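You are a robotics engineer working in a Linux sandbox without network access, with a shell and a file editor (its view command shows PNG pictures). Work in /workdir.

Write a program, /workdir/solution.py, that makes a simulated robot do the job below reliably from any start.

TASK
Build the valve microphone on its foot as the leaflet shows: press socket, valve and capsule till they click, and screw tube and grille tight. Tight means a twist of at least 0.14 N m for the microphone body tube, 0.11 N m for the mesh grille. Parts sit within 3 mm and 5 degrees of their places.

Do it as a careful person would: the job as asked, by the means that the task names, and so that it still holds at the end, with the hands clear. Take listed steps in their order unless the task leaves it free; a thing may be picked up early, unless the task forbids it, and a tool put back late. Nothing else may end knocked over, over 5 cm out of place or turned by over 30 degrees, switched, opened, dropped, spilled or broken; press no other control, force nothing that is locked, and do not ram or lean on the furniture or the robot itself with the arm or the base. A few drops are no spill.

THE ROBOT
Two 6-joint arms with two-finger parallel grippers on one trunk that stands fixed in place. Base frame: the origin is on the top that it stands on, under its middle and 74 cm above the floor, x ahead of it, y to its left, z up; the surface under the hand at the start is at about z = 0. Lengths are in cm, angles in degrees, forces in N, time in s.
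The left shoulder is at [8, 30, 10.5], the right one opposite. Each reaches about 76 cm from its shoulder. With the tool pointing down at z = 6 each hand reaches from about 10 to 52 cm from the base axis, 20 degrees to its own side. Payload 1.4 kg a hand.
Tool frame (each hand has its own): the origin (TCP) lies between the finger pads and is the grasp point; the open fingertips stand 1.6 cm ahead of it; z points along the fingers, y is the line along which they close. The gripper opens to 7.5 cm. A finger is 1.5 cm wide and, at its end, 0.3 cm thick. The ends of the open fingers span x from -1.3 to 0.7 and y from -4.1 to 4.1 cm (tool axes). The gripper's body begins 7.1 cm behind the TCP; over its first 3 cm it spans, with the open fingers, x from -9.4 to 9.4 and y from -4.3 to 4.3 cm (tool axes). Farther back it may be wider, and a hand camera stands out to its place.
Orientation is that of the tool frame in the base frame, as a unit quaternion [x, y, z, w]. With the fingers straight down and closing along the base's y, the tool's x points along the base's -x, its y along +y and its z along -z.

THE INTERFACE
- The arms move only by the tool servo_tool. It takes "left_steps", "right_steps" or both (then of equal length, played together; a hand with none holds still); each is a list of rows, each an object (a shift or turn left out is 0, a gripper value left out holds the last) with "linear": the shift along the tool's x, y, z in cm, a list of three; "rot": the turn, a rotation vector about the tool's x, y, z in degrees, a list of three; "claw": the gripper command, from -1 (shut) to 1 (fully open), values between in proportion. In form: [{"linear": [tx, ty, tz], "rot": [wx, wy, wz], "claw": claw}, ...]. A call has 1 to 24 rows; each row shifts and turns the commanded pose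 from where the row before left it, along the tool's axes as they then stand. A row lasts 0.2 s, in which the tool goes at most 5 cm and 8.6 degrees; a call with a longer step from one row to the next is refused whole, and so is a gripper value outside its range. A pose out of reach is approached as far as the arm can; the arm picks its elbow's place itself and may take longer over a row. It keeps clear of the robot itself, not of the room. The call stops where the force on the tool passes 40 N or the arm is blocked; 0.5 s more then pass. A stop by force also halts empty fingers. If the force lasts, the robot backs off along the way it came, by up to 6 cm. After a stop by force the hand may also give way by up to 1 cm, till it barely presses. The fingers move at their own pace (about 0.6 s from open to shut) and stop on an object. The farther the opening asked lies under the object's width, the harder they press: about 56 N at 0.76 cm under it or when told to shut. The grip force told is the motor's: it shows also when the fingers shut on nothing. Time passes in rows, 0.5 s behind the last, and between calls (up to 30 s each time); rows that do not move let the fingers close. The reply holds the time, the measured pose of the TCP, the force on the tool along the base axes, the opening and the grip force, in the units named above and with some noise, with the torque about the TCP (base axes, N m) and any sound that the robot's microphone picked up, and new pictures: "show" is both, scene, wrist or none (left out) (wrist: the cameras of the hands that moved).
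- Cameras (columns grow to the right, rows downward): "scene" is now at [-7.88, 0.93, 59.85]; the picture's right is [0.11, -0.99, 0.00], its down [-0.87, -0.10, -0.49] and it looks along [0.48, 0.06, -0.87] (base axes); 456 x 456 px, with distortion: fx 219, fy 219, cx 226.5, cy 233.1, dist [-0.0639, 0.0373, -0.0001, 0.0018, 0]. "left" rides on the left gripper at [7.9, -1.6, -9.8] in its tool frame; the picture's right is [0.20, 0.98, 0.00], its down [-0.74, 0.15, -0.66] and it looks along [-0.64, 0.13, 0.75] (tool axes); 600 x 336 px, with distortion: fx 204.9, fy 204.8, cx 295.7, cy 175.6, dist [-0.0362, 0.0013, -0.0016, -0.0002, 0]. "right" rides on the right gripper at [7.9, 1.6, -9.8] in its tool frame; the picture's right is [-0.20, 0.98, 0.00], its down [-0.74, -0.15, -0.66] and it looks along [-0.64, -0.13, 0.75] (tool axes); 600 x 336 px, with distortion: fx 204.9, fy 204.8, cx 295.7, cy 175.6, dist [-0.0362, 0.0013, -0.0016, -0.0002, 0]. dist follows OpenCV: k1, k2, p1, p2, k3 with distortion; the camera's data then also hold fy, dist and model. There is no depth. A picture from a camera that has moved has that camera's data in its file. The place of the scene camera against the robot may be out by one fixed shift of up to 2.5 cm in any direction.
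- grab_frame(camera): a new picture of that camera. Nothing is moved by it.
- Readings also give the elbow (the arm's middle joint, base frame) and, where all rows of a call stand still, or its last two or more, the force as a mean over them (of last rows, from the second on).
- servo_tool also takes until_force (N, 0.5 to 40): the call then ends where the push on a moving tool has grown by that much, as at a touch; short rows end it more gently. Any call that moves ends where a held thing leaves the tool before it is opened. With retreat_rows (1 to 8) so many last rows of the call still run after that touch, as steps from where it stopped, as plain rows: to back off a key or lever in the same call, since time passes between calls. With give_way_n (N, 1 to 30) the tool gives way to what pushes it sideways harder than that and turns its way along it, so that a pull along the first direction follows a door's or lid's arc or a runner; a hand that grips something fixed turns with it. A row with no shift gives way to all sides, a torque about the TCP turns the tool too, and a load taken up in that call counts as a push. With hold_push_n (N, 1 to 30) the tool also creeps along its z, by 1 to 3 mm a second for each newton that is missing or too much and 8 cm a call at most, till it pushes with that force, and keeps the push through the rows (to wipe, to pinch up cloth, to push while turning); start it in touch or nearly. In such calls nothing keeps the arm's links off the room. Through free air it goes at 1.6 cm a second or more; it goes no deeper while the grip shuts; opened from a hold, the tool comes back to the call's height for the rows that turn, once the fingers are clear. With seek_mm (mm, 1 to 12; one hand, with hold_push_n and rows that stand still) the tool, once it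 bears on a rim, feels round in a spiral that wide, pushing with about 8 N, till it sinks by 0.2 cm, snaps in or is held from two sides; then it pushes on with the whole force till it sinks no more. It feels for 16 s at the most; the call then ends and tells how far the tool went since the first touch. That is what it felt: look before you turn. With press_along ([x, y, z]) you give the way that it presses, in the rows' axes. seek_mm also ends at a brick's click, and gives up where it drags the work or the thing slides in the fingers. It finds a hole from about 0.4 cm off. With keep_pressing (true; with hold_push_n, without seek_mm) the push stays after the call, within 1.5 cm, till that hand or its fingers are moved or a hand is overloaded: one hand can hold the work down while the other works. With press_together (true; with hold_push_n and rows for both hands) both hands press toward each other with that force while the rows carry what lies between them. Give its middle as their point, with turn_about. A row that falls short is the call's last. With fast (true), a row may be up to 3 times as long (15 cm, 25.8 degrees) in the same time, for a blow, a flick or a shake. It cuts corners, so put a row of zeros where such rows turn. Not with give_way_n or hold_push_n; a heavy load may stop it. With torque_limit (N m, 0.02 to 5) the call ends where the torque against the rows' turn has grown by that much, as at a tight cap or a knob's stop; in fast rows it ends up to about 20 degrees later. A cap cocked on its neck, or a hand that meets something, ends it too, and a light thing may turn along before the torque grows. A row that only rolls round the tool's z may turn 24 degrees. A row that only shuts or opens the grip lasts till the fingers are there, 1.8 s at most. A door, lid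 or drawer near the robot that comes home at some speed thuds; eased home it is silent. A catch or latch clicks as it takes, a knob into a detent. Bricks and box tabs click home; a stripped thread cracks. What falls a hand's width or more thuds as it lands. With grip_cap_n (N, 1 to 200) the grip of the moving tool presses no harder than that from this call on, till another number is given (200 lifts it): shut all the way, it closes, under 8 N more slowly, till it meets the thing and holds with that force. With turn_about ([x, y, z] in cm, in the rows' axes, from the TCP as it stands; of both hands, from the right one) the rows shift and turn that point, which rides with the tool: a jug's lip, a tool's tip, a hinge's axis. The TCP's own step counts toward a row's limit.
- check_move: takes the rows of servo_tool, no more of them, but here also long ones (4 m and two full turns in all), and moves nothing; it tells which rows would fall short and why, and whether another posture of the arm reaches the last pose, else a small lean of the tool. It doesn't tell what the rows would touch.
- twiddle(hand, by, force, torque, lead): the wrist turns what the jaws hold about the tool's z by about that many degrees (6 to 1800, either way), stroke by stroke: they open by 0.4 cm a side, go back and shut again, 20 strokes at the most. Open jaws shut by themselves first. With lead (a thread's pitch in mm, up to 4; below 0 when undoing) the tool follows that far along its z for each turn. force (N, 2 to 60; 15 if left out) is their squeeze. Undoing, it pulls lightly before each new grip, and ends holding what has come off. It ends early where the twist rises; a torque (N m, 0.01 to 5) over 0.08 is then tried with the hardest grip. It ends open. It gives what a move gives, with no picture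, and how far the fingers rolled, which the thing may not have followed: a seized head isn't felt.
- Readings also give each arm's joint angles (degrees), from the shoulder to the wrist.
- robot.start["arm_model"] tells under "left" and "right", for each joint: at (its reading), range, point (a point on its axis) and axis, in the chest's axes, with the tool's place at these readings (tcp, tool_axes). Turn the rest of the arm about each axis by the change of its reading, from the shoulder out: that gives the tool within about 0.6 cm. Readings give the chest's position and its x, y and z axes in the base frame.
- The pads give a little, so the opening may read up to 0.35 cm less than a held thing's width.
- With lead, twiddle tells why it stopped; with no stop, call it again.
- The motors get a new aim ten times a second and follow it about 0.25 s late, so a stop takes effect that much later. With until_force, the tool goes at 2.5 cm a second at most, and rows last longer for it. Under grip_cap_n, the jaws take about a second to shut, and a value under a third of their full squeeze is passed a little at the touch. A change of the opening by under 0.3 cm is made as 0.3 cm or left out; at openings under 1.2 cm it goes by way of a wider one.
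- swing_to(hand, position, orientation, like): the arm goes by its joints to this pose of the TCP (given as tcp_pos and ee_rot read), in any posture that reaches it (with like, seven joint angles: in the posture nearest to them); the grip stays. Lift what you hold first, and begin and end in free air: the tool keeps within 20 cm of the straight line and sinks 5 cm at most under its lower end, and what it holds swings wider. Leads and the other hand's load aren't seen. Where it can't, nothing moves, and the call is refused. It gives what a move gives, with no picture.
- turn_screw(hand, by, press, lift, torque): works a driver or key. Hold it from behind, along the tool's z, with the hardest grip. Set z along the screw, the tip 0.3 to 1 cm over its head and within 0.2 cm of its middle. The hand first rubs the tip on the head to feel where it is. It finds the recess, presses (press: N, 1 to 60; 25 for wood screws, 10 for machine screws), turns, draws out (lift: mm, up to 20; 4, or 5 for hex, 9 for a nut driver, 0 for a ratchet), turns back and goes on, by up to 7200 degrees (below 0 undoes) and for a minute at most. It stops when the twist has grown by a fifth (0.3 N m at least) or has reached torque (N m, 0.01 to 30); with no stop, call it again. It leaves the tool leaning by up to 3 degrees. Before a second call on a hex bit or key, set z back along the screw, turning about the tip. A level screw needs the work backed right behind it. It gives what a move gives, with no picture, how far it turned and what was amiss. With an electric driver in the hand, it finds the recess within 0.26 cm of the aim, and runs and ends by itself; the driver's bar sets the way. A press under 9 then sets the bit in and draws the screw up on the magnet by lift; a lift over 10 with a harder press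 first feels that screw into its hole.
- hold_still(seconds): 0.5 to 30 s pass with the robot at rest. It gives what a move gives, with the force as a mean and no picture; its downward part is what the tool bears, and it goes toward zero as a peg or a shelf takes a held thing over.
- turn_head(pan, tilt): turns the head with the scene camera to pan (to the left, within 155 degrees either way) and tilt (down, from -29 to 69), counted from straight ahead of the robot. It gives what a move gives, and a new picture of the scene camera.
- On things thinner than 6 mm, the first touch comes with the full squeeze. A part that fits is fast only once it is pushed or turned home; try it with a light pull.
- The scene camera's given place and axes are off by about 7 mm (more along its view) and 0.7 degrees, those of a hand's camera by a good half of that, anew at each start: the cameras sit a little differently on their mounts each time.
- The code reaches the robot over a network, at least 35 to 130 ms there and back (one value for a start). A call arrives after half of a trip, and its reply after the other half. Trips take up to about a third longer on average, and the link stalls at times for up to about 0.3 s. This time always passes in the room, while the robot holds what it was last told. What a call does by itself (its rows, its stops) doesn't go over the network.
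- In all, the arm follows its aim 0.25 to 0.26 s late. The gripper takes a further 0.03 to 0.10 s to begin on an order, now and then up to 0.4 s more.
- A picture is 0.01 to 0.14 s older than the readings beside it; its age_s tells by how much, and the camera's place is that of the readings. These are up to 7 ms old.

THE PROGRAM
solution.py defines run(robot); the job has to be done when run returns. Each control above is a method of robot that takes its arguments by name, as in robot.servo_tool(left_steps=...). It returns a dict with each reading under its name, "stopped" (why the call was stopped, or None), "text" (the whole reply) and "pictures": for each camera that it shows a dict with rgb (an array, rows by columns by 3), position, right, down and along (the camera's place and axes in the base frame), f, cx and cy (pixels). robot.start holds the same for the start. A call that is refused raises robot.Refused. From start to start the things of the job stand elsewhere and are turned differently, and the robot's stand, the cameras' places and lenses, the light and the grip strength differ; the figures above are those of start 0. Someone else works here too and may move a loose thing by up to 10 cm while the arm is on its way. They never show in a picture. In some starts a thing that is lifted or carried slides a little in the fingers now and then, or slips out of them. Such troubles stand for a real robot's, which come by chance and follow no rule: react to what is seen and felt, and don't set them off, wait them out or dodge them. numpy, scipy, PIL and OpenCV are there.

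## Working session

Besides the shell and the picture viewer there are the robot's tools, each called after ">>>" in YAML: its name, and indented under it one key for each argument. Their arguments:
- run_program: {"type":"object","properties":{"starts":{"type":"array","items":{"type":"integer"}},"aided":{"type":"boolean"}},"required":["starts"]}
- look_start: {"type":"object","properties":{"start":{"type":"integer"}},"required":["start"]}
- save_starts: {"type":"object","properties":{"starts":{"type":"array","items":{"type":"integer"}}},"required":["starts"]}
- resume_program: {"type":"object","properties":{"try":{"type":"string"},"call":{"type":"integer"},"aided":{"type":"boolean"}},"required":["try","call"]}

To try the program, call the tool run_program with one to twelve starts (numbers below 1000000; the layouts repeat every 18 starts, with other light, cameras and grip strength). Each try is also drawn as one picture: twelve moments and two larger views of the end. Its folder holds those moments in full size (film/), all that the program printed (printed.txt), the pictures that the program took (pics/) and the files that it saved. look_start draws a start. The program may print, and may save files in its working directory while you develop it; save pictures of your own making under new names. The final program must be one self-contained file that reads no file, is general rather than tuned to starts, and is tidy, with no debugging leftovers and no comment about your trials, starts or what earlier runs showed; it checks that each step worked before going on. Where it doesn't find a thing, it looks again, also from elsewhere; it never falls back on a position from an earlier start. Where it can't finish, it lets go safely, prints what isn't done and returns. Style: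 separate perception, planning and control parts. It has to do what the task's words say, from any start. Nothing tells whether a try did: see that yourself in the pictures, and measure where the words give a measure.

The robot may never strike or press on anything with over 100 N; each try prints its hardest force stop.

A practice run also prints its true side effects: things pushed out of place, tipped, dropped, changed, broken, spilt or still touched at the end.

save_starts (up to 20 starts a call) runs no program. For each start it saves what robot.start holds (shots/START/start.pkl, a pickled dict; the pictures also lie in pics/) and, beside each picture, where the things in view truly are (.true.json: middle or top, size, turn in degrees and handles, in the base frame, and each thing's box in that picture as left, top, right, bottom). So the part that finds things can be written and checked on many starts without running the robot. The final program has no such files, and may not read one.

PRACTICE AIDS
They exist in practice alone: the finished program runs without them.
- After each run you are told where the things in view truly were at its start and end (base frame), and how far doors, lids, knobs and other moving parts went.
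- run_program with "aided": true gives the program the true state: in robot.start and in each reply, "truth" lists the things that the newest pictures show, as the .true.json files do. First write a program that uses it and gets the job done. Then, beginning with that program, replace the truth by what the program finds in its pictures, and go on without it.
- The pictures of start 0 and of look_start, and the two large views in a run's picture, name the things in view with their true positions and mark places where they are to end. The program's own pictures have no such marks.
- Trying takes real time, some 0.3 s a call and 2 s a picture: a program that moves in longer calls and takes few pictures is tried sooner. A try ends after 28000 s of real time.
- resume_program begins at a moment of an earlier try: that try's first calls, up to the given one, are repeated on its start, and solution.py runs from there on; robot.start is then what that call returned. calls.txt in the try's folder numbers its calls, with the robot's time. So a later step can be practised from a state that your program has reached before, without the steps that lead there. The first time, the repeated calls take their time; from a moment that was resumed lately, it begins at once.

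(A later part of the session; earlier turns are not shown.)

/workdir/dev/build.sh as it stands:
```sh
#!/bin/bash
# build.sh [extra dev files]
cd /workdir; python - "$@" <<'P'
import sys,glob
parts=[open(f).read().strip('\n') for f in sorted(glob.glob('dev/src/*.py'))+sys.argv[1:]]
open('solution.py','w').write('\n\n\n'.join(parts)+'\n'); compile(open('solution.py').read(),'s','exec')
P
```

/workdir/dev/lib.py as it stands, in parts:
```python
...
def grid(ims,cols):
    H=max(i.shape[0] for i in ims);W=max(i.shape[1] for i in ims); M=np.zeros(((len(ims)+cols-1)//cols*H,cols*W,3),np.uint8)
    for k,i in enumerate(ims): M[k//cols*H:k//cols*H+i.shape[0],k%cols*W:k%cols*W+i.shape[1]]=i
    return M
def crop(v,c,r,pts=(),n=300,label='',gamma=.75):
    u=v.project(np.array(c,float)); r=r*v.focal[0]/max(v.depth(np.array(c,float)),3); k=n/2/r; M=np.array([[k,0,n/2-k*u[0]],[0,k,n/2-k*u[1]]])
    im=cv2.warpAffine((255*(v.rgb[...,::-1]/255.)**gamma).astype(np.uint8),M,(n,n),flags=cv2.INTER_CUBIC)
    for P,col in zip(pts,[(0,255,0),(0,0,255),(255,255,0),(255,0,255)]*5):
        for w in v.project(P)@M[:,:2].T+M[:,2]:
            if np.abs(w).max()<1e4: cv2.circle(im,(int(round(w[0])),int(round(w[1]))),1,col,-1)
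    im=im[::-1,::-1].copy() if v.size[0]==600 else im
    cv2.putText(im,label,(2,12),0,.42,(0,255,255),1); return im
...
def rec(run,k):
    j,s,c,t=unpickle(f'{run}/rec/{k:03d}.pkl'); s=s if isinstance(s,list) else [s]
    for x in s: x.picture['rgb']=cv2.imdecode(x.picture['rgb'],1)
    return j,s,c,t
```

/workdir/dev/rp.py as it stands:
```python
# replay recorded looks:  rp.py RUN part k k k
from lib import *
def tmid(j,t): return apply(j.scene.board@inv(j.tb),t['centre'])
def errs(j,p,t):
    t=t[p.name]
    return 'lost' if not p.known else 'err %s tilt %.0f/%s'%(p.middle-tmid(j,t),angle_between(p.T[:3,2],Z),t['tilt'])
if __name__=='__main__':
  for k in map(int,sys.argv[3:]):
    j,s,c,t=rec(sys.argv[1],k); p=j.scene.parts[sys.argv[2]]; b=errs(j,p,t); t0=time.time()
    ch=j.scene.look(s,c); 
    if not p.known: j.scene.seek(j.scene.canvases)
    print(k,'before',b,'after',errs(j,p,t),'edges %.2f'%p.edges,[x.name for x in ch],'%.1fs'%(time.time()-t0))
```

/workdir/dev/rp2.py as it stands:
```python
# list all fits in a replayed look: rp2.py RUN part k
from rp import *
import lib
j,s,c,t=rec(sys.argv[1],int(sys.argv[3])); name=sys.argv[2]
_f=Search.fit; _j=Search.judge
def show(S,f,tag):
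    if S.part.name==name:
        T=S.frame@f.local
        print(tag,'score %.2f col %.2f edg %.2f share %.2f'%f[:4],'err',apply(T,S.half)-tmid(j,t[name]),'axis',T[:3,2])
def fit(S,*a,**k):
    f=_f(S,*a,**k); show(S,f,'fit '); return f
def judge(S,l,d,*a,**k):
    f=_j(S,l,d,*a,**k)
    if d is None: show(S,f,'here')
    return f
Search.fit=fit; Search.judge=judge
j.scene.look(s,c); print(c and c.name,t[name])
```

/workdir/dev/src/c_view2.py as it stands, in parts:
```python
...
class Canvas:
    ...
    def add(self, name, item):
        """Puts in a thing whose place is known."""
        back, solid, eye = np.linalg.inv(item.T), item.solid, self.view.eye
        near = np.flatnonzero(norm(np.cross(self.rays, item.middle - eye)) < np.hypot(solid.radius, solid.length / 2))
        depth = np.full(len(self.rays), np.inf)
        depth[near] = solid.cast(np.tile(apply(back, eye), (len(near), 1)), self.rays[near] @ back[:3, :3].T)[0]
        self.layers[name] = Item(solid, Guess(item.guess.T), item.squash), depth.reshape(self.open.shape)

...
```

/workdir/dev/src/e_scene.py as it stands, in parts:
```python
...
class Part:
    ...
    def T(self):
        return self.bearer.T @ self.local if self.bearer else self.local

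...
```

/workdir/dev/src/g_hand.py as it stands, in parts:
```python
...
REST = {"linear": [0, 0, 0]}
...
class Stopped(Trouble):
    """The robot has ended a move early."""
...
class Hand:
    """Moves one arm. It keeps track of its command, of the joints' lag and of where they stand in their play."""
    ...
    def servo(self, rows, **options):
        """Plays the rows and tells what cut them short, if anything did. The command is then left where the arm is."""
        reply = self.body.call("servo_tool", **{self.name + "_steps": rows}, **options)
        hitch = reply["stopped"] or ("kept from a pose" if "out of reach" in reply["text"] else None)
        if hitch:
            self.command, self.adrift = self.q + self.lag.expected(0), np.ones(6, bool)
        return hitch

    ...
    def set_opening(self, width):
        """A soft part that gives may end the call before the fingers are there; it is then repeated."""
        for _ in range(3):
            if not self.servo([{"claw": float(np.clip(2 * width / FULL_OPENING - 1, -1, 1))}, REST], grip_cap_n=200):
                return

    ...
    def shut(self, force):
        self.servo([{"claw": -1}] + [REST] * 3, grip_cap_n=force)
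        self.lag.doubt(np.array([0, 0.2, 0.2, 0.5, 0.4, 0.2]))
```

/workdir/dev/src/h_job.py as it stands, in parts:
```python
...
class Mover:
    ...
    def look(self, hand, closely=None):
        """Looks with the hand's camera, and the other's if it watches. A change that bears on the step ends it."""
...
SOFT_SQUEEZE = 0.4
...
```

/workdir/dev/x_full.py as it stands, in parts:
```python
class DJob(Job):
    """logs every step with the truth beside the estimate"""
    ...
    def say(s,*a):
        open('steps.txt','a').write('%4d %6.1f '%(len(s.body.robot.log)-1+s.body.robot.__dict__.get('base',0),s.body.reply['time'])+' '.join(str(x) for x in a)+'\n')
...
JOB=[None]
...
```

```bash
cd /workdir/dev && cat > x_drop.py <<'E'
# practice only: lets each part fall once while it is carried
DROP={'armed':None,'done':set(),'rng':None}
_carry=DJob.carry
def _c(s,p,goal):
    if DROP['rng'] is None: DROP['rng']=np.random.default_rng(int(abs(s.body.robot.start['left_tcp_pos'][0]*1e4+s.scene.board[0,3]*1e5)))
    if p.name not in DROP['done'] and (goal is None or DROP['rng'].uniform()<.3): DROP['armed']=p
    try: return _carry(s,p,goal)
    finally: DROP['armed']=None
DJob.carry=_c
_travel=Hand.travel
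def _t(h,way):
    p=DROP['armed']
    if not p or p.bearer is not h: return _travel(h,way)
    u=DROP['rng'].uniform(.1,1)*(len(way)-1); k=int(u); stop=way[k]+(u-k)*(way[k+1]-way[k])
    _travel(h,list(way[:k+1])+[stop]); DROP['done'].add(p.name); JOB[0].say('DROP',p.name,p.middle,'axis',p.T[:3,2])
    h.servo([{'claw':1},REST],grip_cap_n=200)
    if p.fit.grip: h.shut(p.fit.grip)
    else: h.set_opening(p.fit.width-SOFT_SQUEEZE)
    raise Stopped('dropped')
Hand.travel=_t
E
cd /workdir && dev/build.sh dev/zdev.py dev/x_full.py dev/x_drop.py
```

```text
(no output)
```

>>> run_program:
  starts: [94,95,98,101,103,106]
  aided: true

```text
start 94: the program ran to its end; ended at 1564 s after 760 calls; force stops 0; side effects: none; picture: runs/035_start94/film.png
truly, at the start (base frame, cm): microphone foot middle [30.2, 3.7, 3.2], turned -98.0 degrees; output transformer middle [25.7, 18.5, 2.5], turned -6.0 degrees; foam pop shield middle [11.9, -15.5, 3.6], turned 115.0 degrees; valve socket middle [21.1, 24.6, 2.0], turned -65.0 degrees; glass valve middle [27.7, -6.7, 2.1], turned -85.0 degrees; microphone body tube middle [33.1, 19.8, 3.5], turned 26.0 degrees; microphone capsule middle [11.0, 16.8, 1.1], turned 62.0 degrees; mesh grille middle [18.9, -25.3, 3.5], turned 121.0 degrees; microphone leaflet middle [49.7, 7.8, 13.3], turned -90.0 degrees; microphone kit board middle [25.3, 5.2, 0.8], turned -90.0 degrees; stickers stock case middle [68.5, -20.0, 4.0], turned 0.0 degrees; yellow kids t-shirt middle [26.2, 52.7, 2.7], its own corners (two of the hem, then the upper outer ends) [[19.3, 54.2, 0.1], [32.8, 63.7, 0.7], [33.8, 50.0, 0.2], [26.0, 51.4, 0.1]], the middle of its top edge [32.4, 49.9, 0.6], 20% lying open
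truly, at the end (base frame, cm): microphone foot middle [30.3, 3.8, 3.2], turned -99.0 degrees; foam pop shield middle [11.9, -15.5, 3.6], turned 115.0 degrees; microphone body tube middle [30.3, 3.8, 9.5], turned -29.0 degrees; microphone capsule middle [0.4, 10.6, 1.7], turned -19.0 degrees; mesh grille middle [18.9, -25.2, 3.5], turned 121.0 degrees; yellow kids t-shirt middle [26.2, 52.7, 2.7], its own corners (two of the hem, then the upper outer ends) [[19.3, 54.2, 0.1], [32.8, 63.7, 0.7], [33.8, 50.0, 0.2], [26.0, 51.4, 0.1]], the middle of its top edge [32.4, 49.9, 0.6], 20% lying open; microphone leaflet middle [49.7, 7.8, 13.3], turned -90.0 degrees; microphone kit board middle [25.3, 5.2, 0.8], turned -90.0 degrees
While fitting the transformer: dropped.
While fitting the socket: dropped.
While fitting the socket: the socket is not where it was.
While fitting the valve: the valve cannot be put down as it is held.
While fitting the valve: dropped.
While fitting the tube: dropped.
While fitting the capsule: dropped.
While fitting the capsule: no hand can take it to its place.
STOPPED the capsule would not go on
done ['tube'] calls 761 time 1564.2 cpu 179

start 95: the program ran to its end; ended at 2444 s after 1386 calls; force stops 0; side effects: none; picture: runs/035_start95/film.png
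truly, at the start (base frame, cm): microphone foot middle [31.6, 10.2, 3.2], turned -14.0 degrees; output transformer middle [38.0, 28.3, 2.5], turned -95.0 degrees; foam pop shield middle [17.1, 17.3, 3.5], turned -40.0 degrees; valve socket middle [31.9, 29.4, 2.0], turned 47.0 degrees; glass valve middle [41.5, -2.0, 2.2], turned 64.0 degrees; microphone body tube middle [36.3, -5.1, 6.3], turned -90.0 degrees; microphone capsule middle [16.7, -2.9, 1.4], turned 70.0 degrees; mesh grille middle [37.7, -21.5, 3.5], turned 162.0 degrees; microphone leaflet middle [53.9, 7.9, 13.3], turned -90.0 degrees; microphone kit board middle [30.8, 7.9, 0.8], turned -90.0 degrees; yellow kids t-shirt middle [31.2, 52.7, 2.7], its own corners (two of the hem, then the upper outer ends) [[24.3, 54.2, 0.1], [37.8, 63.7, 0.7], [38.8, 50.0, 0.2], [31.0, 51.4, 0.1]], the middle of its top edge [37.4, 49.9, 0.6], 20% lying open; stickers stock case middle [73.5, -20.0, 4.0], turned 0.0 degrees
truly, at the end (base frame, cm): microphone foot middle [31.6, 10.3, 3.2], turned -16.0 degrees; foam pop shield middle [31.7, 10.4, 17.6], turned 156.0 degrees; microphone body tube middle [31.6, 10.3, 9.5], turned -34.0 degrees; yellow kids t-shirt middle [31.2, 52.7, 2.7], its own corners (two of the hem, then the upper outer ends) [[24.3, 54.2, 0.1], [37.8, 63.7, 0.7], [38.8, 50.0, 0.2], [31.0, 51.4, 0.1]], the middle of its top edge [37.4, 49.9, 0.6], 20% lying open; microphone kit board middle [30.8, 7.9, 0.8], turned -90.0 degrees
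While fitting the transformer: dropped.
While fitting the socket: dropped.
While fitting the valve: dropped.
While fitting the valve: the valve is not where it was.
While fitting the tube: dropped.
While fitting the capsule: dropped.
While fitting the grille: dropped.
While fitting the grille: no hand can take it to its place.
While fitting the foam: dropped.
While fitting the foam: the foam is not where it was.
done ['foam'] calls 1387 time 2443.5 cpu 222

start 98: the program ran to its end; ended at 2421 s after 1420 calls; force stops 0; side effects: none; picture: runs/035_start98/film.png
truly, at the start (base frame, cm): microphone foot middle [30.8, 12.9, 3.2], turned -90.0 degrees; output transformer middle [32.6, 23.5, 2.5], turned 1.0 degrees; foam pop shield middle [17.5, 0.5, 3.6], turned 62.0 degrees; valve socket middle [27.9, 33.9, 2.0], turned 92.0 degrees; glass valve middle [41.2, 15.8, 2.1], turned 114.0 degrees; microphone body tube middle [33.8, -5.1, 3.5], turned -167.0 degrees; microphone capsule middle [21.3, -11.3, 2.2], turned 171.0 degrees; mesh grille middle [34.0, -17.3, 3.5], turned -85.0 degrees; microphone leaflet middle [53.9, 12.9, 13.3], turned -90.0 degrees; microphone kit board middle [30.8, 12.9, 0.8], turned -90.0 degrees; yellow kids t-shirt middle [31.2, 57.7, 2.7], its own corners (two of the hem, then the upper outer ends) [[24.3, 59.2, 0.1], [37.8, 68.7, 0.7], [38.8, 55.0, 0.2], [31.0, 56.4, 0.1]], the middle of its top edge [37.4, 54.9, 0.6], 20% lying open; stickers stock case middle [73.5, -15.0, 4.0], turned 0.0 degrees
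truly, at the end (base frame, cm): microphone foot middle [31.0, 12.5, 3.2], turned -92.0 degrees; output transformer middle [38.6, 0.7, 2.8], turned 72.0 degrees; foam pop shield middle [31.0, 12.6, 17.6], turned 67.0 degrees; valve socket middle [40.1, 0.2, 2.8], turned 71.0 degrees; glass valve middle [42.9, -0.8, 2.8], turned -109.0 degrees; microphone body tube middle [31.0, 12.5, 9.5], turned -125.0 degrees; mesh grille middle [31.0, 12.5, 16.2], turned -86.0 degrees; yellow kids t-shirt middle [31.2, 57.7, 2.7], its own corners (two of the hem, then the upper outer ends) [[24.3, 59.2, 0.1], [37.8, 68.7, 0.7], [38.8, 55.0, 0.2], [31.0, 56.4, 0.1]], the middle of its top edge [37.4, 54.9, 0.6], 20% lying open; microphone kit board middle [30.9, 12.8, 0.8], turned -90.0 degrees; microphone leaflet middle [53.9, 12.9, 13.3], turned -90.0 degrees
While fitting the transformer: dropped.
While fitting the socket: dropped.
While fitting the socket: the socket is not where it was.
While fitting the valve: dropped.
While fitting the tube: dropped.
While fitting the tube: the tube cannot be lined up.
While fitting the tube: the right hand cannot reach.
While fitting the tube: the tube has not gone in.
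While fitting the capsule: dropped.
While fitting the grille: dropped.
While fitting the foam: dropped.
While fitting the foam: the foam is not where it was.
done ['foam'] calls 1421 time 2420.5 cpu 209

start 101: the program ran to its end; ended at 1378 s after 857 calls; force stops 0; side effects: none; picture: runs/035_start101/film.png
truly, at the start (base frame, cm): microphone foot middle [28.3, 7.2, 3.2], turned 12.0 degrees; output transformer middle [40.0, 23.2, 2.5], turned -167.0 degrees; foam pop shield middle [15.4, -21.3, 3.3], turned 66.0 degrees; valve socket middle [32.3, 18.0, 2.0], turned 115.0 degrees; glass valve middle [26.8, 23.2, 2.2], turned 135.0 degrees; microphone body tube middle [35.5, -12.4, 3.5], turned 32.0 degrees; microphone capsule middle [16.9, -0.8, 1.5], turned -174.0 degrees; mesh grille middle [32.5, -25.2, 3.5], turned -69.0 degrees; yellow kids t-shirt middle [31.2, 47.7, 2.7], its own corners (two of the hem, then the upper outer ends) [[24.3, 49.2, 0.1], [37.8, 58.7, 0.7], [38.8, 45.0, 0.2], [31.0, 46.4, 0.1]], the middle of its top edge [37.4, 44.9, 0.6], 20% lying open; microphone leaflet middle [54.8, 5.2, 13.3], turned -90.0 degrees; microphone kit board middle [30.8, 2.9, 0.8], turned -90.0 degrees; stickers stock case middle [73.5, -25.0, 4.0], turned 0.0 degrees
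truly, at the end (base frame, cm): microphone foot middle [28.3, 7.3, 3.2], turned 12.0 degrees; output transformer middle [28.4, 7.3, 5.7], turned 78.0 degrees; foam pop shield middle [15.4, -21.3, 3.3], turned 66.0 degrees; valve socket middle [28.4, 7.3, 7.3], turned 37.0 degrees; glass valve middle [26.9, 23.4, 2.1], turned 79.0 degrees; microphone body tube middle [35.5, -11.3, 3.5], turned 93.0 degrees; microphone capsule middle [16.8, -0.8, 1.5], turned -172.0 degrees; mesh grille middle [32.5, -25.2, 3.5], turned -69.0 degrees; yellow kids t-shirt middle [31.2, 47.7, 2.7], its own corners (two of the hem, then the upper outer ends) [[24.3, 49.2, 0.1], [37.8, 58.7, 0.7], [38.8, 45.0, 0.2], [31.0, 46.4, 0.1]], the middle of its top edge [37.4, 44.9, 0.6], 20% lying open
While fitting the transformer: dropped.
While fitting the socket: dropped.
While fitting the socket: the socket is not where it was.
STOPPED the socket would not go on
done ['transformer'] calls 858 time 1377.7 cpu 122

start 103: the program ran to its end; ended at 2147 s after 1207 calls; force stops 0; side effects: none; picture: runs/035_start103/film.png
truly, at the start (base frame, cm): microphone foot middle [27.4, 14.5, 3.2], turned -14.0 degrees; output transformer middle [31.2, 29.1, 2.5], turned 161.0 degrees; foam pop shield middle [20.4, -10.8, 3.9], turned -76.0 degrees; valve socket middle [39.8, 20.9, 2.0], turned 135.0 degrees; glass valve middle [25.8, 29.4, 2.2], turned 46.0 degrees; microphone body tube middle [39.2, -6.7, 3.5], turned -147.0 degrees; microphone capsule middle [16.3, 0.4, 1.1], turned 16.0 degrees; mesh grille middle [39.2, -15.7, 3.5], turned -88.0 degrees; microphone kit board middle [30.8, 12.9, 0.8], turned -90.0 degrees; microphone leaflet middle [54.2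, 11.6, 13.3], turned -89.0 degrees; yellow kids t-shirt middle [31.2, 57.7, 2.7], its own corners (two of the hem, then the upper outer ends) [[24.3, 59.2, 0.1], [37.8, 68.7, 0.7], [38.8, 55.0, 0.2], [31.0, 56.4, 0.1]], the middle of its top edge [37.4, 54.9, 0.6], 20% lying open; stickers stock case middle [73.5, -15.0, 4.0], turned 0.0 degrees
truly, at the end (base frame, cm): microphone foot middle [27.4, 14.4, 3.2], turned -15.0 degrees; foam pop shield middle [27.4, 14.4, 17.6], turned -5.0 degrees; microphone body tube middle [27.4, 14.4, 9.5], turned -85.0 degrees; mesh grille middle [27.4, 14.4, 16.2], turned -48.0 degrees; yellow kids t-shirt middle [31.2, 57.7, 2.7], its own corners (two of the hem, then the upper outer ends) [[24.3, 59.2, 0.1], [37.8, 68.7, 0.7], [38.8, 55.0, 0.2], [31.0, 56.4, 0.1]], the middle of its top edge [37.4, 54.9, 0.6], 20% lying open; microphone kit board middle [30.8, 12.9, 0.8], turned -90.0 degrees
While fitting the transformer: dropped.
While fitting the socket: dropped.
While fitting the socket: the socket is not where it was.
While fitting the valve: dropped.
While fitting the valve: the valve is not where it was.
While fitting the tube: dropped.
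While fitting the capsule: dropped.
While fitting the grille: dropped.
While fitting the grille: the grille is not where it was.
While fitting the foam: dropped.
While fitting the foam: the foam is not where it was.
done ['foam'] calls 1208 time 2146.6 cpu 199

start 106: the program ran to its end; ended at 990 s after 307 calls; force stops 0; side effects: none; picture: runs/035_start106/film.png
truly, at the start (base frame, cm): microphone foot middle [27.9, 1.4, 3.2], turned -73.0 degrees; output transformer middle [30.5, 19.0, 2.5], turned -166.0 degrees; foam pop shield middle [16.3, -19.7, 3.9], turned 1.0 degrees; valve socket middle [21.5, 24.3, 2.0], turned 93.0 degrees; glass valve middle [25.4, 16.0, 2.2], turned 27.0 degrees; microphone body tube middle [26.7, -12.9, 3.5], turned 86.0 degrees; microphone capsule middle [10.9, 5.5, 1.1], turned 86.0 degrees; mesh grille middle [28.6, -29.0, 3.5], turned -155.0 degrees; yellow kids t-shirt middle [26.2, 47.7, 2.7], its own corners (two of the hem, then the upper outer ends) [[19.3, 49.2, 0.1], [32.8, 58.7, 0.7], [33.8, 45.0, 0.2], [26.0, 46.4, 0.1]], the middle of its top edge [32.4, 44.9, 0.6], 20% lying open; microphone leaflet middle [49.5, 3.0, 13.3], turned -91.0 degrees; stickers stock case middle [68.5, -25.0, 4.0], turned 0.0 degrees; microphone kit board middle [25.8, 2.9, 0.8], turned -90.0 degrees
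truly, at the end (base frame, cm): microphone foot middle [27.9, 1.4, 3.2], turned -73.0 degrees; output transformer middle [27.8, 1.3, 6.1], turned 168.0 degrees; foam pop shield middle [16.3, -19.7, 3.9], turned 1.0 degrees; valve socket middle [39.5, 12.5, 2.1], turned -101.0 degrees; glass valve middle [23.0, 20.4, 2.2], turned -62.0 degrees; microphone body tube middle [27.8, -12.9, 3.5], turned 2.0 degrees; microphone capsule middle [10.9, 5.5, 1.1], turned 86.0 degrees; mesh grille middle [28.6, -29.0, 3.5], turned -155.0 degrees; yellow kids t-shirt middle [26.2, 47.7, 2.7], its own corners (two of the hem, then the upper outer ends) [[19.3, 49.2, 0.1], [32.8, 58.7, 0.7], [33.8, 45.0, 0.2], [26.0, 46.4, 0.1]], the middle of its top edge [32.4, 44.9, 0.6], 20% lying open
While fitting the transformer: dropped.
While fitting the transformer: the transformer is not where it was.
While fitting the transformer: the transformer cannot be found.
While fitting the transformer: the fingers have not closed on the transformer as they should.
While fitting the socket: dropped.
While fitting the socket: no hand can take it to its place.
STOPPED the socket would not go on
done ['transformer'] calls 308 time 989.6 cpu 177
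```

```bash
cd /workdir/dev && grep -h "DROP\|< find" ../runs/035_*/steps.txt | cut -c1-130; sed -n '/DROP socket/,$p' ../runs/035_start101/steps.txt | cut -c1-170 | head -70
```

```text
  44  126.8 DROP transformer [32.74  8.86  8.63] axis [-0.02  0.05  1.  ]
  52  147.2 < find  err [ 0.07  0.01 -0.01] tilt 0/180 on foot [10.18 -0.06  0.26] cpu 2
 101  237.5 DROP socket [33.23 12.97  7.28] axis [-0.08  0.04  1.  ]
 109  256.7 < find  err [-0.03 -0.03 -0.03] tilt 180/0 on foot [  7.86   1.73 179.87] cpu 2
  44  134.2 DROP transformer [33.9  25.98  5.56] axis [-0.02  0.02  1.  ]
  52  153.2 < find  err [ 0.03  0.05 -0.01] tilt 0/0 on foot [12.44 -0.05  0.22] cpu 2
  92  229.5 DROP socket [39.08 17.93  7.37] axis [-0.02  0.03  1.  ]
 101  251.2 < find  err [ 0.02  0.14 -0.02] tilt 180/0 on foot [ 10.21   1.72 179.63] cpu 2
 190  441.1 DROP valve [36.27 15.44 14.84] axis [-0.29 -0.21  0.93]
 198  462.5 < find  err [ 0.29  0.21 -0.1 ] tilt 90/90 on foot [15.46  1.01 89.99] cpu 2
 306  679.5 DROP tube [38.08 -2.55 14.44] axis [-0.56 -0.82  0.14]
 314  701.1 < find  err [ 0.12 -0.08  0.01] tilt 92/90 on foot [23.16  2.54 91.85] cpu 3
 657 1238.5 DROP capsule [23.38 -0.64 10.29] axis [-0.1   0.08  0.99]
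 665 1255.8 < find  err [-0.    0.05  0.01] tilt 180/180 on foot [ 17.58   2.09 179.49] cpu 2
 777 1469.2 DROP grille [42.55 -5.8  12.29] axis [-0.   -0.02  1.  ]
 786 1492.5 < find  err [ 1.82 -0.55  0.  ] tilt 15/0 on foot [25.18  0.12 14.48] cpu 2
1136 2001.9 DROP foam [26.75 -5.61 14.39] axis [-0.01  0.05  1.  ]
1148 2034.0 < find  err [-0.09  1.12  0.07] tilt 90/0 on foot [20.44  2.74 89.58] cpu 2
  40  115.5 DROP transformer [30.37  3.11  8.17] axis [-0.01  0.01  1.  ]
  48  136.1 < find  err [-1.15 -1.47 -1.  ] tilt 6/0 on foot [0.07 3.11 5.98] cpu 3
 136  441.6 < find  err [ 1.32  1.14 -2.2 ] tilt 5/0 on foot [3.54 1.88 5.69] cpu 2
 168  508.5 < find  err [ 0.41  0.21 -0.35] tilt 2/72 on foot [0.22 3.21 2.  ] cpu 2
 186  547.7 DROP socket [31.12 16.87 10.06] axis [-0.07  0.11  0.99]
 216  645.1 < find  err [-26.6   18.69   0.31] tilt 93/47 on foot [33.73  1.2  92.43] cpu 17
 221  666.0 < find  err [-0.04  0.08 -0.16] tilt 179/47 on foot [ 16.05   1.76 178.21] cpu 2
  44  125.1 DROP transformer [30.03  4.45  8.3 ] axis [-0.01 -0.    1.  ]
  51  139.9 < find  err [-0.29  0.13  0.37] tilt 1/0 on foot [0.34 3.56 1.19] cpu 2
 104  224.2 DROP socket [27.73 14.31  9.89] axis [-0.02 -0.08  1.  ]
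 112  241.2 < find  err [-0.01 -0.02 -0.02] tilt 0/0 on foot [10.11 -0.14  0.52] cpu 2
 180  365.6 DROP valve [24.83 -7.46  4.39] axis [ 0.61 -0.79 -0.02]
 188  386.0 < find  err [ 0.11  0.14 -0.1 ] tilt 90/90 on foot [11.88  0.97 90.01] cpu 2
 294  578.4 DROP tube [20.61 -6.12 13.84] axis [-0.03  0.13  0.99]
 303  604.6 < find  err [ 0.12 -0.02 -0.08] tilt 0/0 on foot [14.63 -0.18  0.72] cpu 2
 635 1136.3 DROP capsule [29.29  6.15 17.55] axis [-0.    0.02  1.  ]
 658 1203.9 < find  err [-0.09 -0.04 -0.08] tilt 90/90 on foot [30.73  0.36 90.26] cpu 14
  35   97.3 DROP transformer [35.93 21.38  7.67] axis [-0.02 -0.01  1.  ]
  43  117.5 < find  err [ 0.05 -0.03 -0.01] tilt 0/0 on foot [12.15 -0.03  0.6 ] cpu 2
  82  192.2 DROP socket [30.88 19.8   8.73] axis [-0.01 -0.04  1.  ]
  89  204.8 < find  err [ 0.02  0.01 -0.02] tilt 0/0 on foot [ 9.12 -0.01  0.38] cpu 2
 181  371.5 DROP valve [ 25.88 -17.69   5.82] axis [ 0.51 -0.86  0.02]
 191  400.7 < find  err [-0.2   0.24 -0.1 ] tilt 90/90 on foot [26.54  0.79 90.09] cpu 2
 325  667.2 DROP tube [32.76  6.09 21.86] axis [-0.12  0.08  0.99]
 331  679.1 < find  err [ 0.08 -0.02 -0.08] tilt 90/90 on foot [ 8.37  2.27 89.72] cpu 2
 742 1308.2 DROP capsule [28.35 -0.59 15.44] axis [-0.16  0.03  0.99]
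 749 1322.9 < find  err [ 0.04 -0.04  0.01] tilt 180/180 on foot [ 12.57   2.1  179.48] cpu 2
 872 1543.7 DROP grille [39.87 -9.92 14.56] axis [-0.01 -0.06  1.  ]
 879 1558.1 < find  err [1.76 0.61 0.15] tilt 82/180 on foot [15.48  2.18 82.49] cpu 2
1234 2151.6 DROP foam [18.46 15.38 13.16] axis [-0.23 -0.02  0.97]
1245 2184.2 < find  err [-0.19 -0.27  0.55] tilt 87/90 on foot [ 9.72  3.3  87.24] cpu 2
1341 2377.1 < find  err [ 0.08 -0.24 -0.63] tilt 6/9 on foot [ 0.12 13.89  6.41] cpu 4
  36  101.7 DROP transformer [34.14 23.15  6.43] axis [-0.05  0.02  1.  ]
  44  121.3 < find  err [-0.03  0.03 -0.01] tilt 0/0 on foot [ 8.43 -0.03  0.22] cpu 2
  91  206.0 DROP socket [32.79 26.13  8.72] axis [-0.04 -0.01  1.  ]
  99  222.6 < find  err [-0.09 -0.19 -0.03] tilt 180/0 on foot [ 10.96   1.74 179.41] cpu 2
 180  385.1 DROP valve [31.9  15.59 12.43] axis [ 0.14 -0.01  0.99]
 188  402.7 < find  err [ 0.12 -0.21 -0.1 ] tilt 90/90 on foot [12.9   0.93 89.81] cpu 2
 297  602.1 DROP tube [32.71 12.5  20.89] axis [0.09 0.02 1.  ]
 304  617.1 < find  err [-0.01 -0.05 -0.05] tilt 90/90 on foot [17.69  2.36 89.62] cpu 2
 841 1441.0 DROP capsule [31.17  3.56 18.39] axis [-0.1   0.13  0.99]
 849 1462.7 < find  err [-0.01  0.07  0.01] tilt 180/180 on foot [ 14.64   2.2  179.41] cpu 2
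1022 1767.6 DROP grille [37.51 -4.08 16.19] axis [-0.05  0.02  1.  ]
1031 1793.3 < find  err [-0.02  0.09 -0.04] tilt 0/0 on foot [19.94  0.04  0.22] cpu 2
1347 2267.7 DROP foam [21.84  5.41 15.75] axis [-0.32 -0.05  0.95]
1362 2316.7 < find  err [ 0.04  0.05 -0.07] tilt 0/0 on foot [12.9  -0.14  0.47] cpu 5
 101  237.5 DROP socket [33.23 12.97  7.28] axis [-0.08  0.04  1.  ]
 103  240.7 TROUBLE socket dropped
 105  243.2 > find socket
 109  256.7   look 20 l foo .95/.63|val .64/.38 soc  0s
 109  256.7 < find  err [-0.03 -0.03 -0.03] tilt 180/0 on foot [  7.86   1.73 179.87] cpu 2
 109  256.7 > take socket
 109  256.7 > close_in socket left score -0.7 pitch 144 open 5.5
 112  265.9   look 21 l foo .92/.55|soc .96/.52 soc err [-0.02  0.03 -0.02] tilt 0/0 1s CHANGED socket [0.01 0.05 0.01] err [-0.02  0.03 -0.02] tilt 0/0
 112  265.9 TROUBLE socket the socket is not where it was
 112  265.9 > take socket
 112  265.9 > close_in socket left score -0.7 pitch 8 open 5.5
 118  277.8   look 22 l foo .95/.55|soc .90/.58|val .54/.37 soc err [-0.02  0.02 -0.03] tilt 0/0 1s
 119  279.5   look 23 l foo .95/.54|soc .91/.59|val .55/.38 soc err [-0.01  0.02 -0.03] tilt 0/0 0s
 124  285.3   look 24 l foo .93/.53|soc .90/.59|val .57/.42 soc err [ 0.    0.02 -0.04] tilt 0/0 0s
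 128  289.8   look 25 l foo .89/.49|soc .88/.61|val .55/.39 soc err [ 0.    0.04 -0.05] tilt 0/0 0s
 128  289.8 < close_in  err [ 0.    0.04 -0.05] tilt 0/0 on foot [ 7.94 -0.04  0.44] cpu 2
 131  294.4   look 26 l foo .95/.58|soc* .94/.66|val .64/.40 soc err [ 0.03  0.03 -0.01] tilt 0/0 0s
 131  294.4 < take  err [ 0.03  0.03 -0.01] tilt 0/0 on foot [7.81 2.49 0.46] cpu 3
 131  294.4 > carry socket
 134  302.2 < carry  err [ 0.04 -0.   -0.06] tilt 0/0 on foot [0.01 7.63 0.27] cpu 0
 134  302.2 > insert socket
 134  302.2 > watch socket
 136  309.0 < watch  err [ 0.   -0.01 -0.07] tilt 0/0 on foot [0.05 7.63 0.26] cpu 0
 136  309.0 > line_up socket
 137  309.8   look 27 lr foo .88/.56|tub .94/.62|gri .69/.62|soc* .97/.61|val .72/.35 soc err [ 0.04 -0.02 -0.05] tilt 0/0 1s
 142  317.8   look 28 lr foo .90/.56|tub .92/.61|gri .67/.62|soc* .94/.65|val .73/.36 soc err [ 0.08 -0.03  0.01] tilt 0/1 1s
 147  325.7   look 29 lr foo .88/.56|tub .93/.63|gri .69/.59|soc* .97/.65|val .74/.37 soc err [0.06 0.01 0.03] tilt 1/0 1s
 147  325.7 < line_up  err [0.06 0.01 0.03] tilt 1/0 on foot [0.02 6.31 0.84] cpu 2
 150  329.6   look 30 lr foo .90/.56|tub .92/.64|gri .71/.61|soc* .91/.66|val .71/.39 soc err [0.05 0.07 0.01] tilt 1/2 1s
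 151  331.6   bear 0.00 8N [0.07 5.21 0.74] 
 152  332.8   bear 0.00 11N [0.13 5.1  0.61] 
 153  334.0   bear 0.00 13N [0.14 5.06 0.61] 
 154  335.2   bear 0.00 16N [0.12 5.03 0.56] 
 155  336.5   bear 0.00 18N [0.14 5.   0.55] 
 156  337.7   bear 0.00 21N [0.26 4.88 0.63] 
 157  338.9   bear 0.00 23N [0.33 4.77 0.71] 
 158  340.1   bear 0.00 26N [0.34 4.5  1.04] 
 162  345.0   look 31 lr foo .90/.53|tub .90/.63|gri .72/.62|soc* .90/.66|val .72/.38 soc err [ 0.03 -0.03 -0.05] tilt 0/0 1s
 162  345.0 > let_go socket
 165  349.5   look 32 lr foo .90/.55|tub .93/.62|gri .69/.62|soc .93/.63|val .76/.37 soc err [ 0.03 -0.02 -0.04] tilt 0/0 1s
 165  349.5 < let_go  err [ 0.03 -0.02 -0.04] tilt 0/0 on foot [0.08 5.24 0.91] cpu 1
 165  349.5 < insert  err [ 0.03 -0.02 -0.04] tilt 0/0 on foot [0.08 5.24 0.91] cpu 5
 165  349.5 > press_home socket
 165  349.5 > close_in socket left score -0.4 pitch -0 open 1.8
 171  363.8   look 33 l foo .98/.56|foa 1.00/.72|soc .96/.66|cap .45/.58 soc err [ 0.02 -0.02 -0.03] tilt 0/0 1s
 172  365.1   look 34 l foo .98/.58|foa .99/.72|soc .96/.66|cap .45/.58 soc err [ 0.02 -0.02 -0.01] tilt 0/0 0s
 174  367.7   look 35 l foo .98/.58|foa .99/.75|soc .94/.67|cap .45/.57 soc err [ 0.01 -0.02 -0.01] tilt 0/0 0s
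 177  371.1   look 36 l foo .97/.56|foa .99/.73|soc .89/.66|cap .50/.60 soc err [ 0.01 -0.02 -0.01] tilt 0/0 0s
 177  371.1 < close_in  err [ 0.01 -0.02 -0.01] tilt 0/0 on foot [0.1  5.25 1.02] cpu 2
 192  390.4   look 37 l foo .99/.58|foa .98/.72|soc .97/.67|cap .49/.59 soc err [-0.02  0.01  0.03] tilt 0/0 0s
 192  390.4 < press_home  err [-0.02  0.01  0.03] tilt 0/0 on foot [0.14 5.28 1.06] cpu 2
 192  390.4 > press_home socket
 192  390.4 > close_in socket left score -0.4 pitch -0 open 1.8
 195  396.9   look 38 l foo .96/.56|tub .93/.64|gri .59/.58|soc .91/.63|val .75/.41 soc err [-0.02  0.01  0.03] tilt 0/0 0s
 198  400.2   look 39 l foo .97/.58|tub .93/.64|gri .61/.57|soc .82/.63|val .74/.38 soc err [-0.02  0.01  0.03] tilt 0/0 0s
 200  402.8   look 40 l foo .97/.58|tub .93/.64|gri .57/.57|soc .83/.66|val .74/.40 soc err [-0.02  0.01  0.02] tilt 0/0 0s
 202  405.2   look 41 l foo .97/.56|tub .90/.64|gri .54/.59|soc .76/.65|val .72/.43 soc err [-0.02  0.01  0.  ] tilt 0/0 0s
 202  405.2 < close_in  err [-0.02  0.01  0.  ] tilt 0/0 on foot [0.12 5.24 1.17] cpu 2
 217  424.4   look 42 l foo .97/.57|tub .93/.64|gri .62/.57|soc .91/.64|val .75/.39 soc err [-0.02  0.01  0.01] tilt 0/0 0s
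 217  424.4 < press_home  err [-0.02  0.01  0.01] tilt 0/0 on foot [0.12 5.25 1.23] cpu 2
 217  424.4 > take socket
 217  424.4 > close_in socket right score -0.3 pitch 16 open 5.5
 223  441.1   look 43 r foo .90/.49|soc .90/.62|val .84/.40 soc err [ 0.01 -0.01 -0.03] tilt 1/0 0s
 224  442.3   look 44 r foo .91/.50|soc .86/.63|val .86/.39 soc err [ 0.01 -0.02 -0.01] tilt 0/0 0s
 227  446.1   look 45 r foo .87/.50|soc .79/.64 soc err [ 0.01 -0.03 -0.01] tilt 0/0 0s
 229  448.4   look 46 r foo .88/.49|soc .83/.62 soc err [ 0.01 -0.03 -0.01] tilt 0/0 0s
 229  448.4 < close_in  err [ 0.01 -0.03 -0.01] tilt 0/0 on foot [0.1  5.26 1.08] cpu 1
 232  452.9   look 47 r foo .89/.52|soc* .80/.59|val .78/.35 soc err [ 0.04 -0.    0.03] tilt 0/0 0s
 232  452.9 < take  err [ 0.04 -0.    0.03] tilt 0/0 on foot [0.19 7.6  0.77] cpu 2
 232  452.9 > insert socket
```

```bash
cd /workdir/dev && export OMP_NUM_THREADS=1 && sed -n '/DROP transformer/,/take socket/p' ../runs/035_start101/steps.txt | cut -c1-150 | grep look; cat > zoom.py <<'E'
# zoom.py part r  RUN:k RUN:k ...   plain crops round the true place
from rp import *
ims=[]
for a in sys.argv[3:]:
    run,k=a.split(':'); j,s,c,t=rec(run,int(k)); j.scene.look(s,None); t=t[sys.argv[1]]
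    for cv in j.scene.canvases: ims.append(crop(cv.view,tmid(j,t),float(sys.argv[2]),n=300,label='%s %s tilt %s'%(run[9:],k,t['tilt'])))
cv2.imwrite('/tmp/a.png',grid(ims,5))
E
python zoom.py transformer 2.4 035_start101:0 035_start101:1 035_start101:2 035_start101:3 035_start101:4 035_start101:6 035_start101:7 035_start101:8 035_start101:9 035_start101:10 035_start101:11  035_start101:12 035_start101:20
```

```text
  52  147.2   look 5 l foo .93/.65|soc .98/.56|cap .92/.59 tra  0s
  56  158.2   look 6 l foo .77/.55|tub .93/.60|foa 1.00/.76|gri .66/.53|soc 1.00/.66|cap .94/.64|tra .82/.62 tra err [ 0.07  0.01 -0.01] tilt 0/180 0s
  58  160.4   look 7 l foo .77/.57|tub .93/.63|foa 1.00/.73|gri .68/.49|soc 1.00/.64|cap .95/.66|tra .79/.61 tra err [ 0.06  0.01 -0.01] tilt 0/180 0s
  60  163.4   look 8 l foo .74/.54|tub .91/.68|soc 1.00/.64|tra .72/.62 tra err [ 0.06  0.02 -0.01] tilt 0/180 0s
  65  169.0   look 9 l foo .73/.51|tra .68/.60 tra err [ 0.06  0.01 -0.01] tilt 0/180 0s
  69  175.6   look 10 l foo .75/.56|tub .97/.62|tra* .65/.64 tra err [ 0.   -0.08 -0.  ] tilt 0/180 0s
  74  189.3   look 11 lr foo .84/.56|tub .85/.65|foa .99/.71|gri .70/.62|soc .94/.63|cap .63/.63|tra* .79/.66|val .72/.35 tra err [ 0.01 -0.    0.03] 
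  78  195.5   look 12 lr foo .84/.54|foa .99/.75|gri .64/.64|soc .91/.64|cap .79/.59|tra* .60/.65 tra err [ 0.03 -0.01  0.02] tilt 0/180 1s
  83  202.1   look 13 lr foo .90/.53|foa .99/.71|gri .54/.62|soc .90/.63|cap .89/.61|tra* .53/.62 tra err [-0.03  0.04  0.04] tilt 1/179 1s
  86  207.0   look 14 lr foo .88/.58|foa .99/.72|gri .66/.63|soc .93/.59|cap .58/.60|tra .63/.64|val .74/.40 tra err [-0.05  0.07  0.02] tilt 1/180 1s
```

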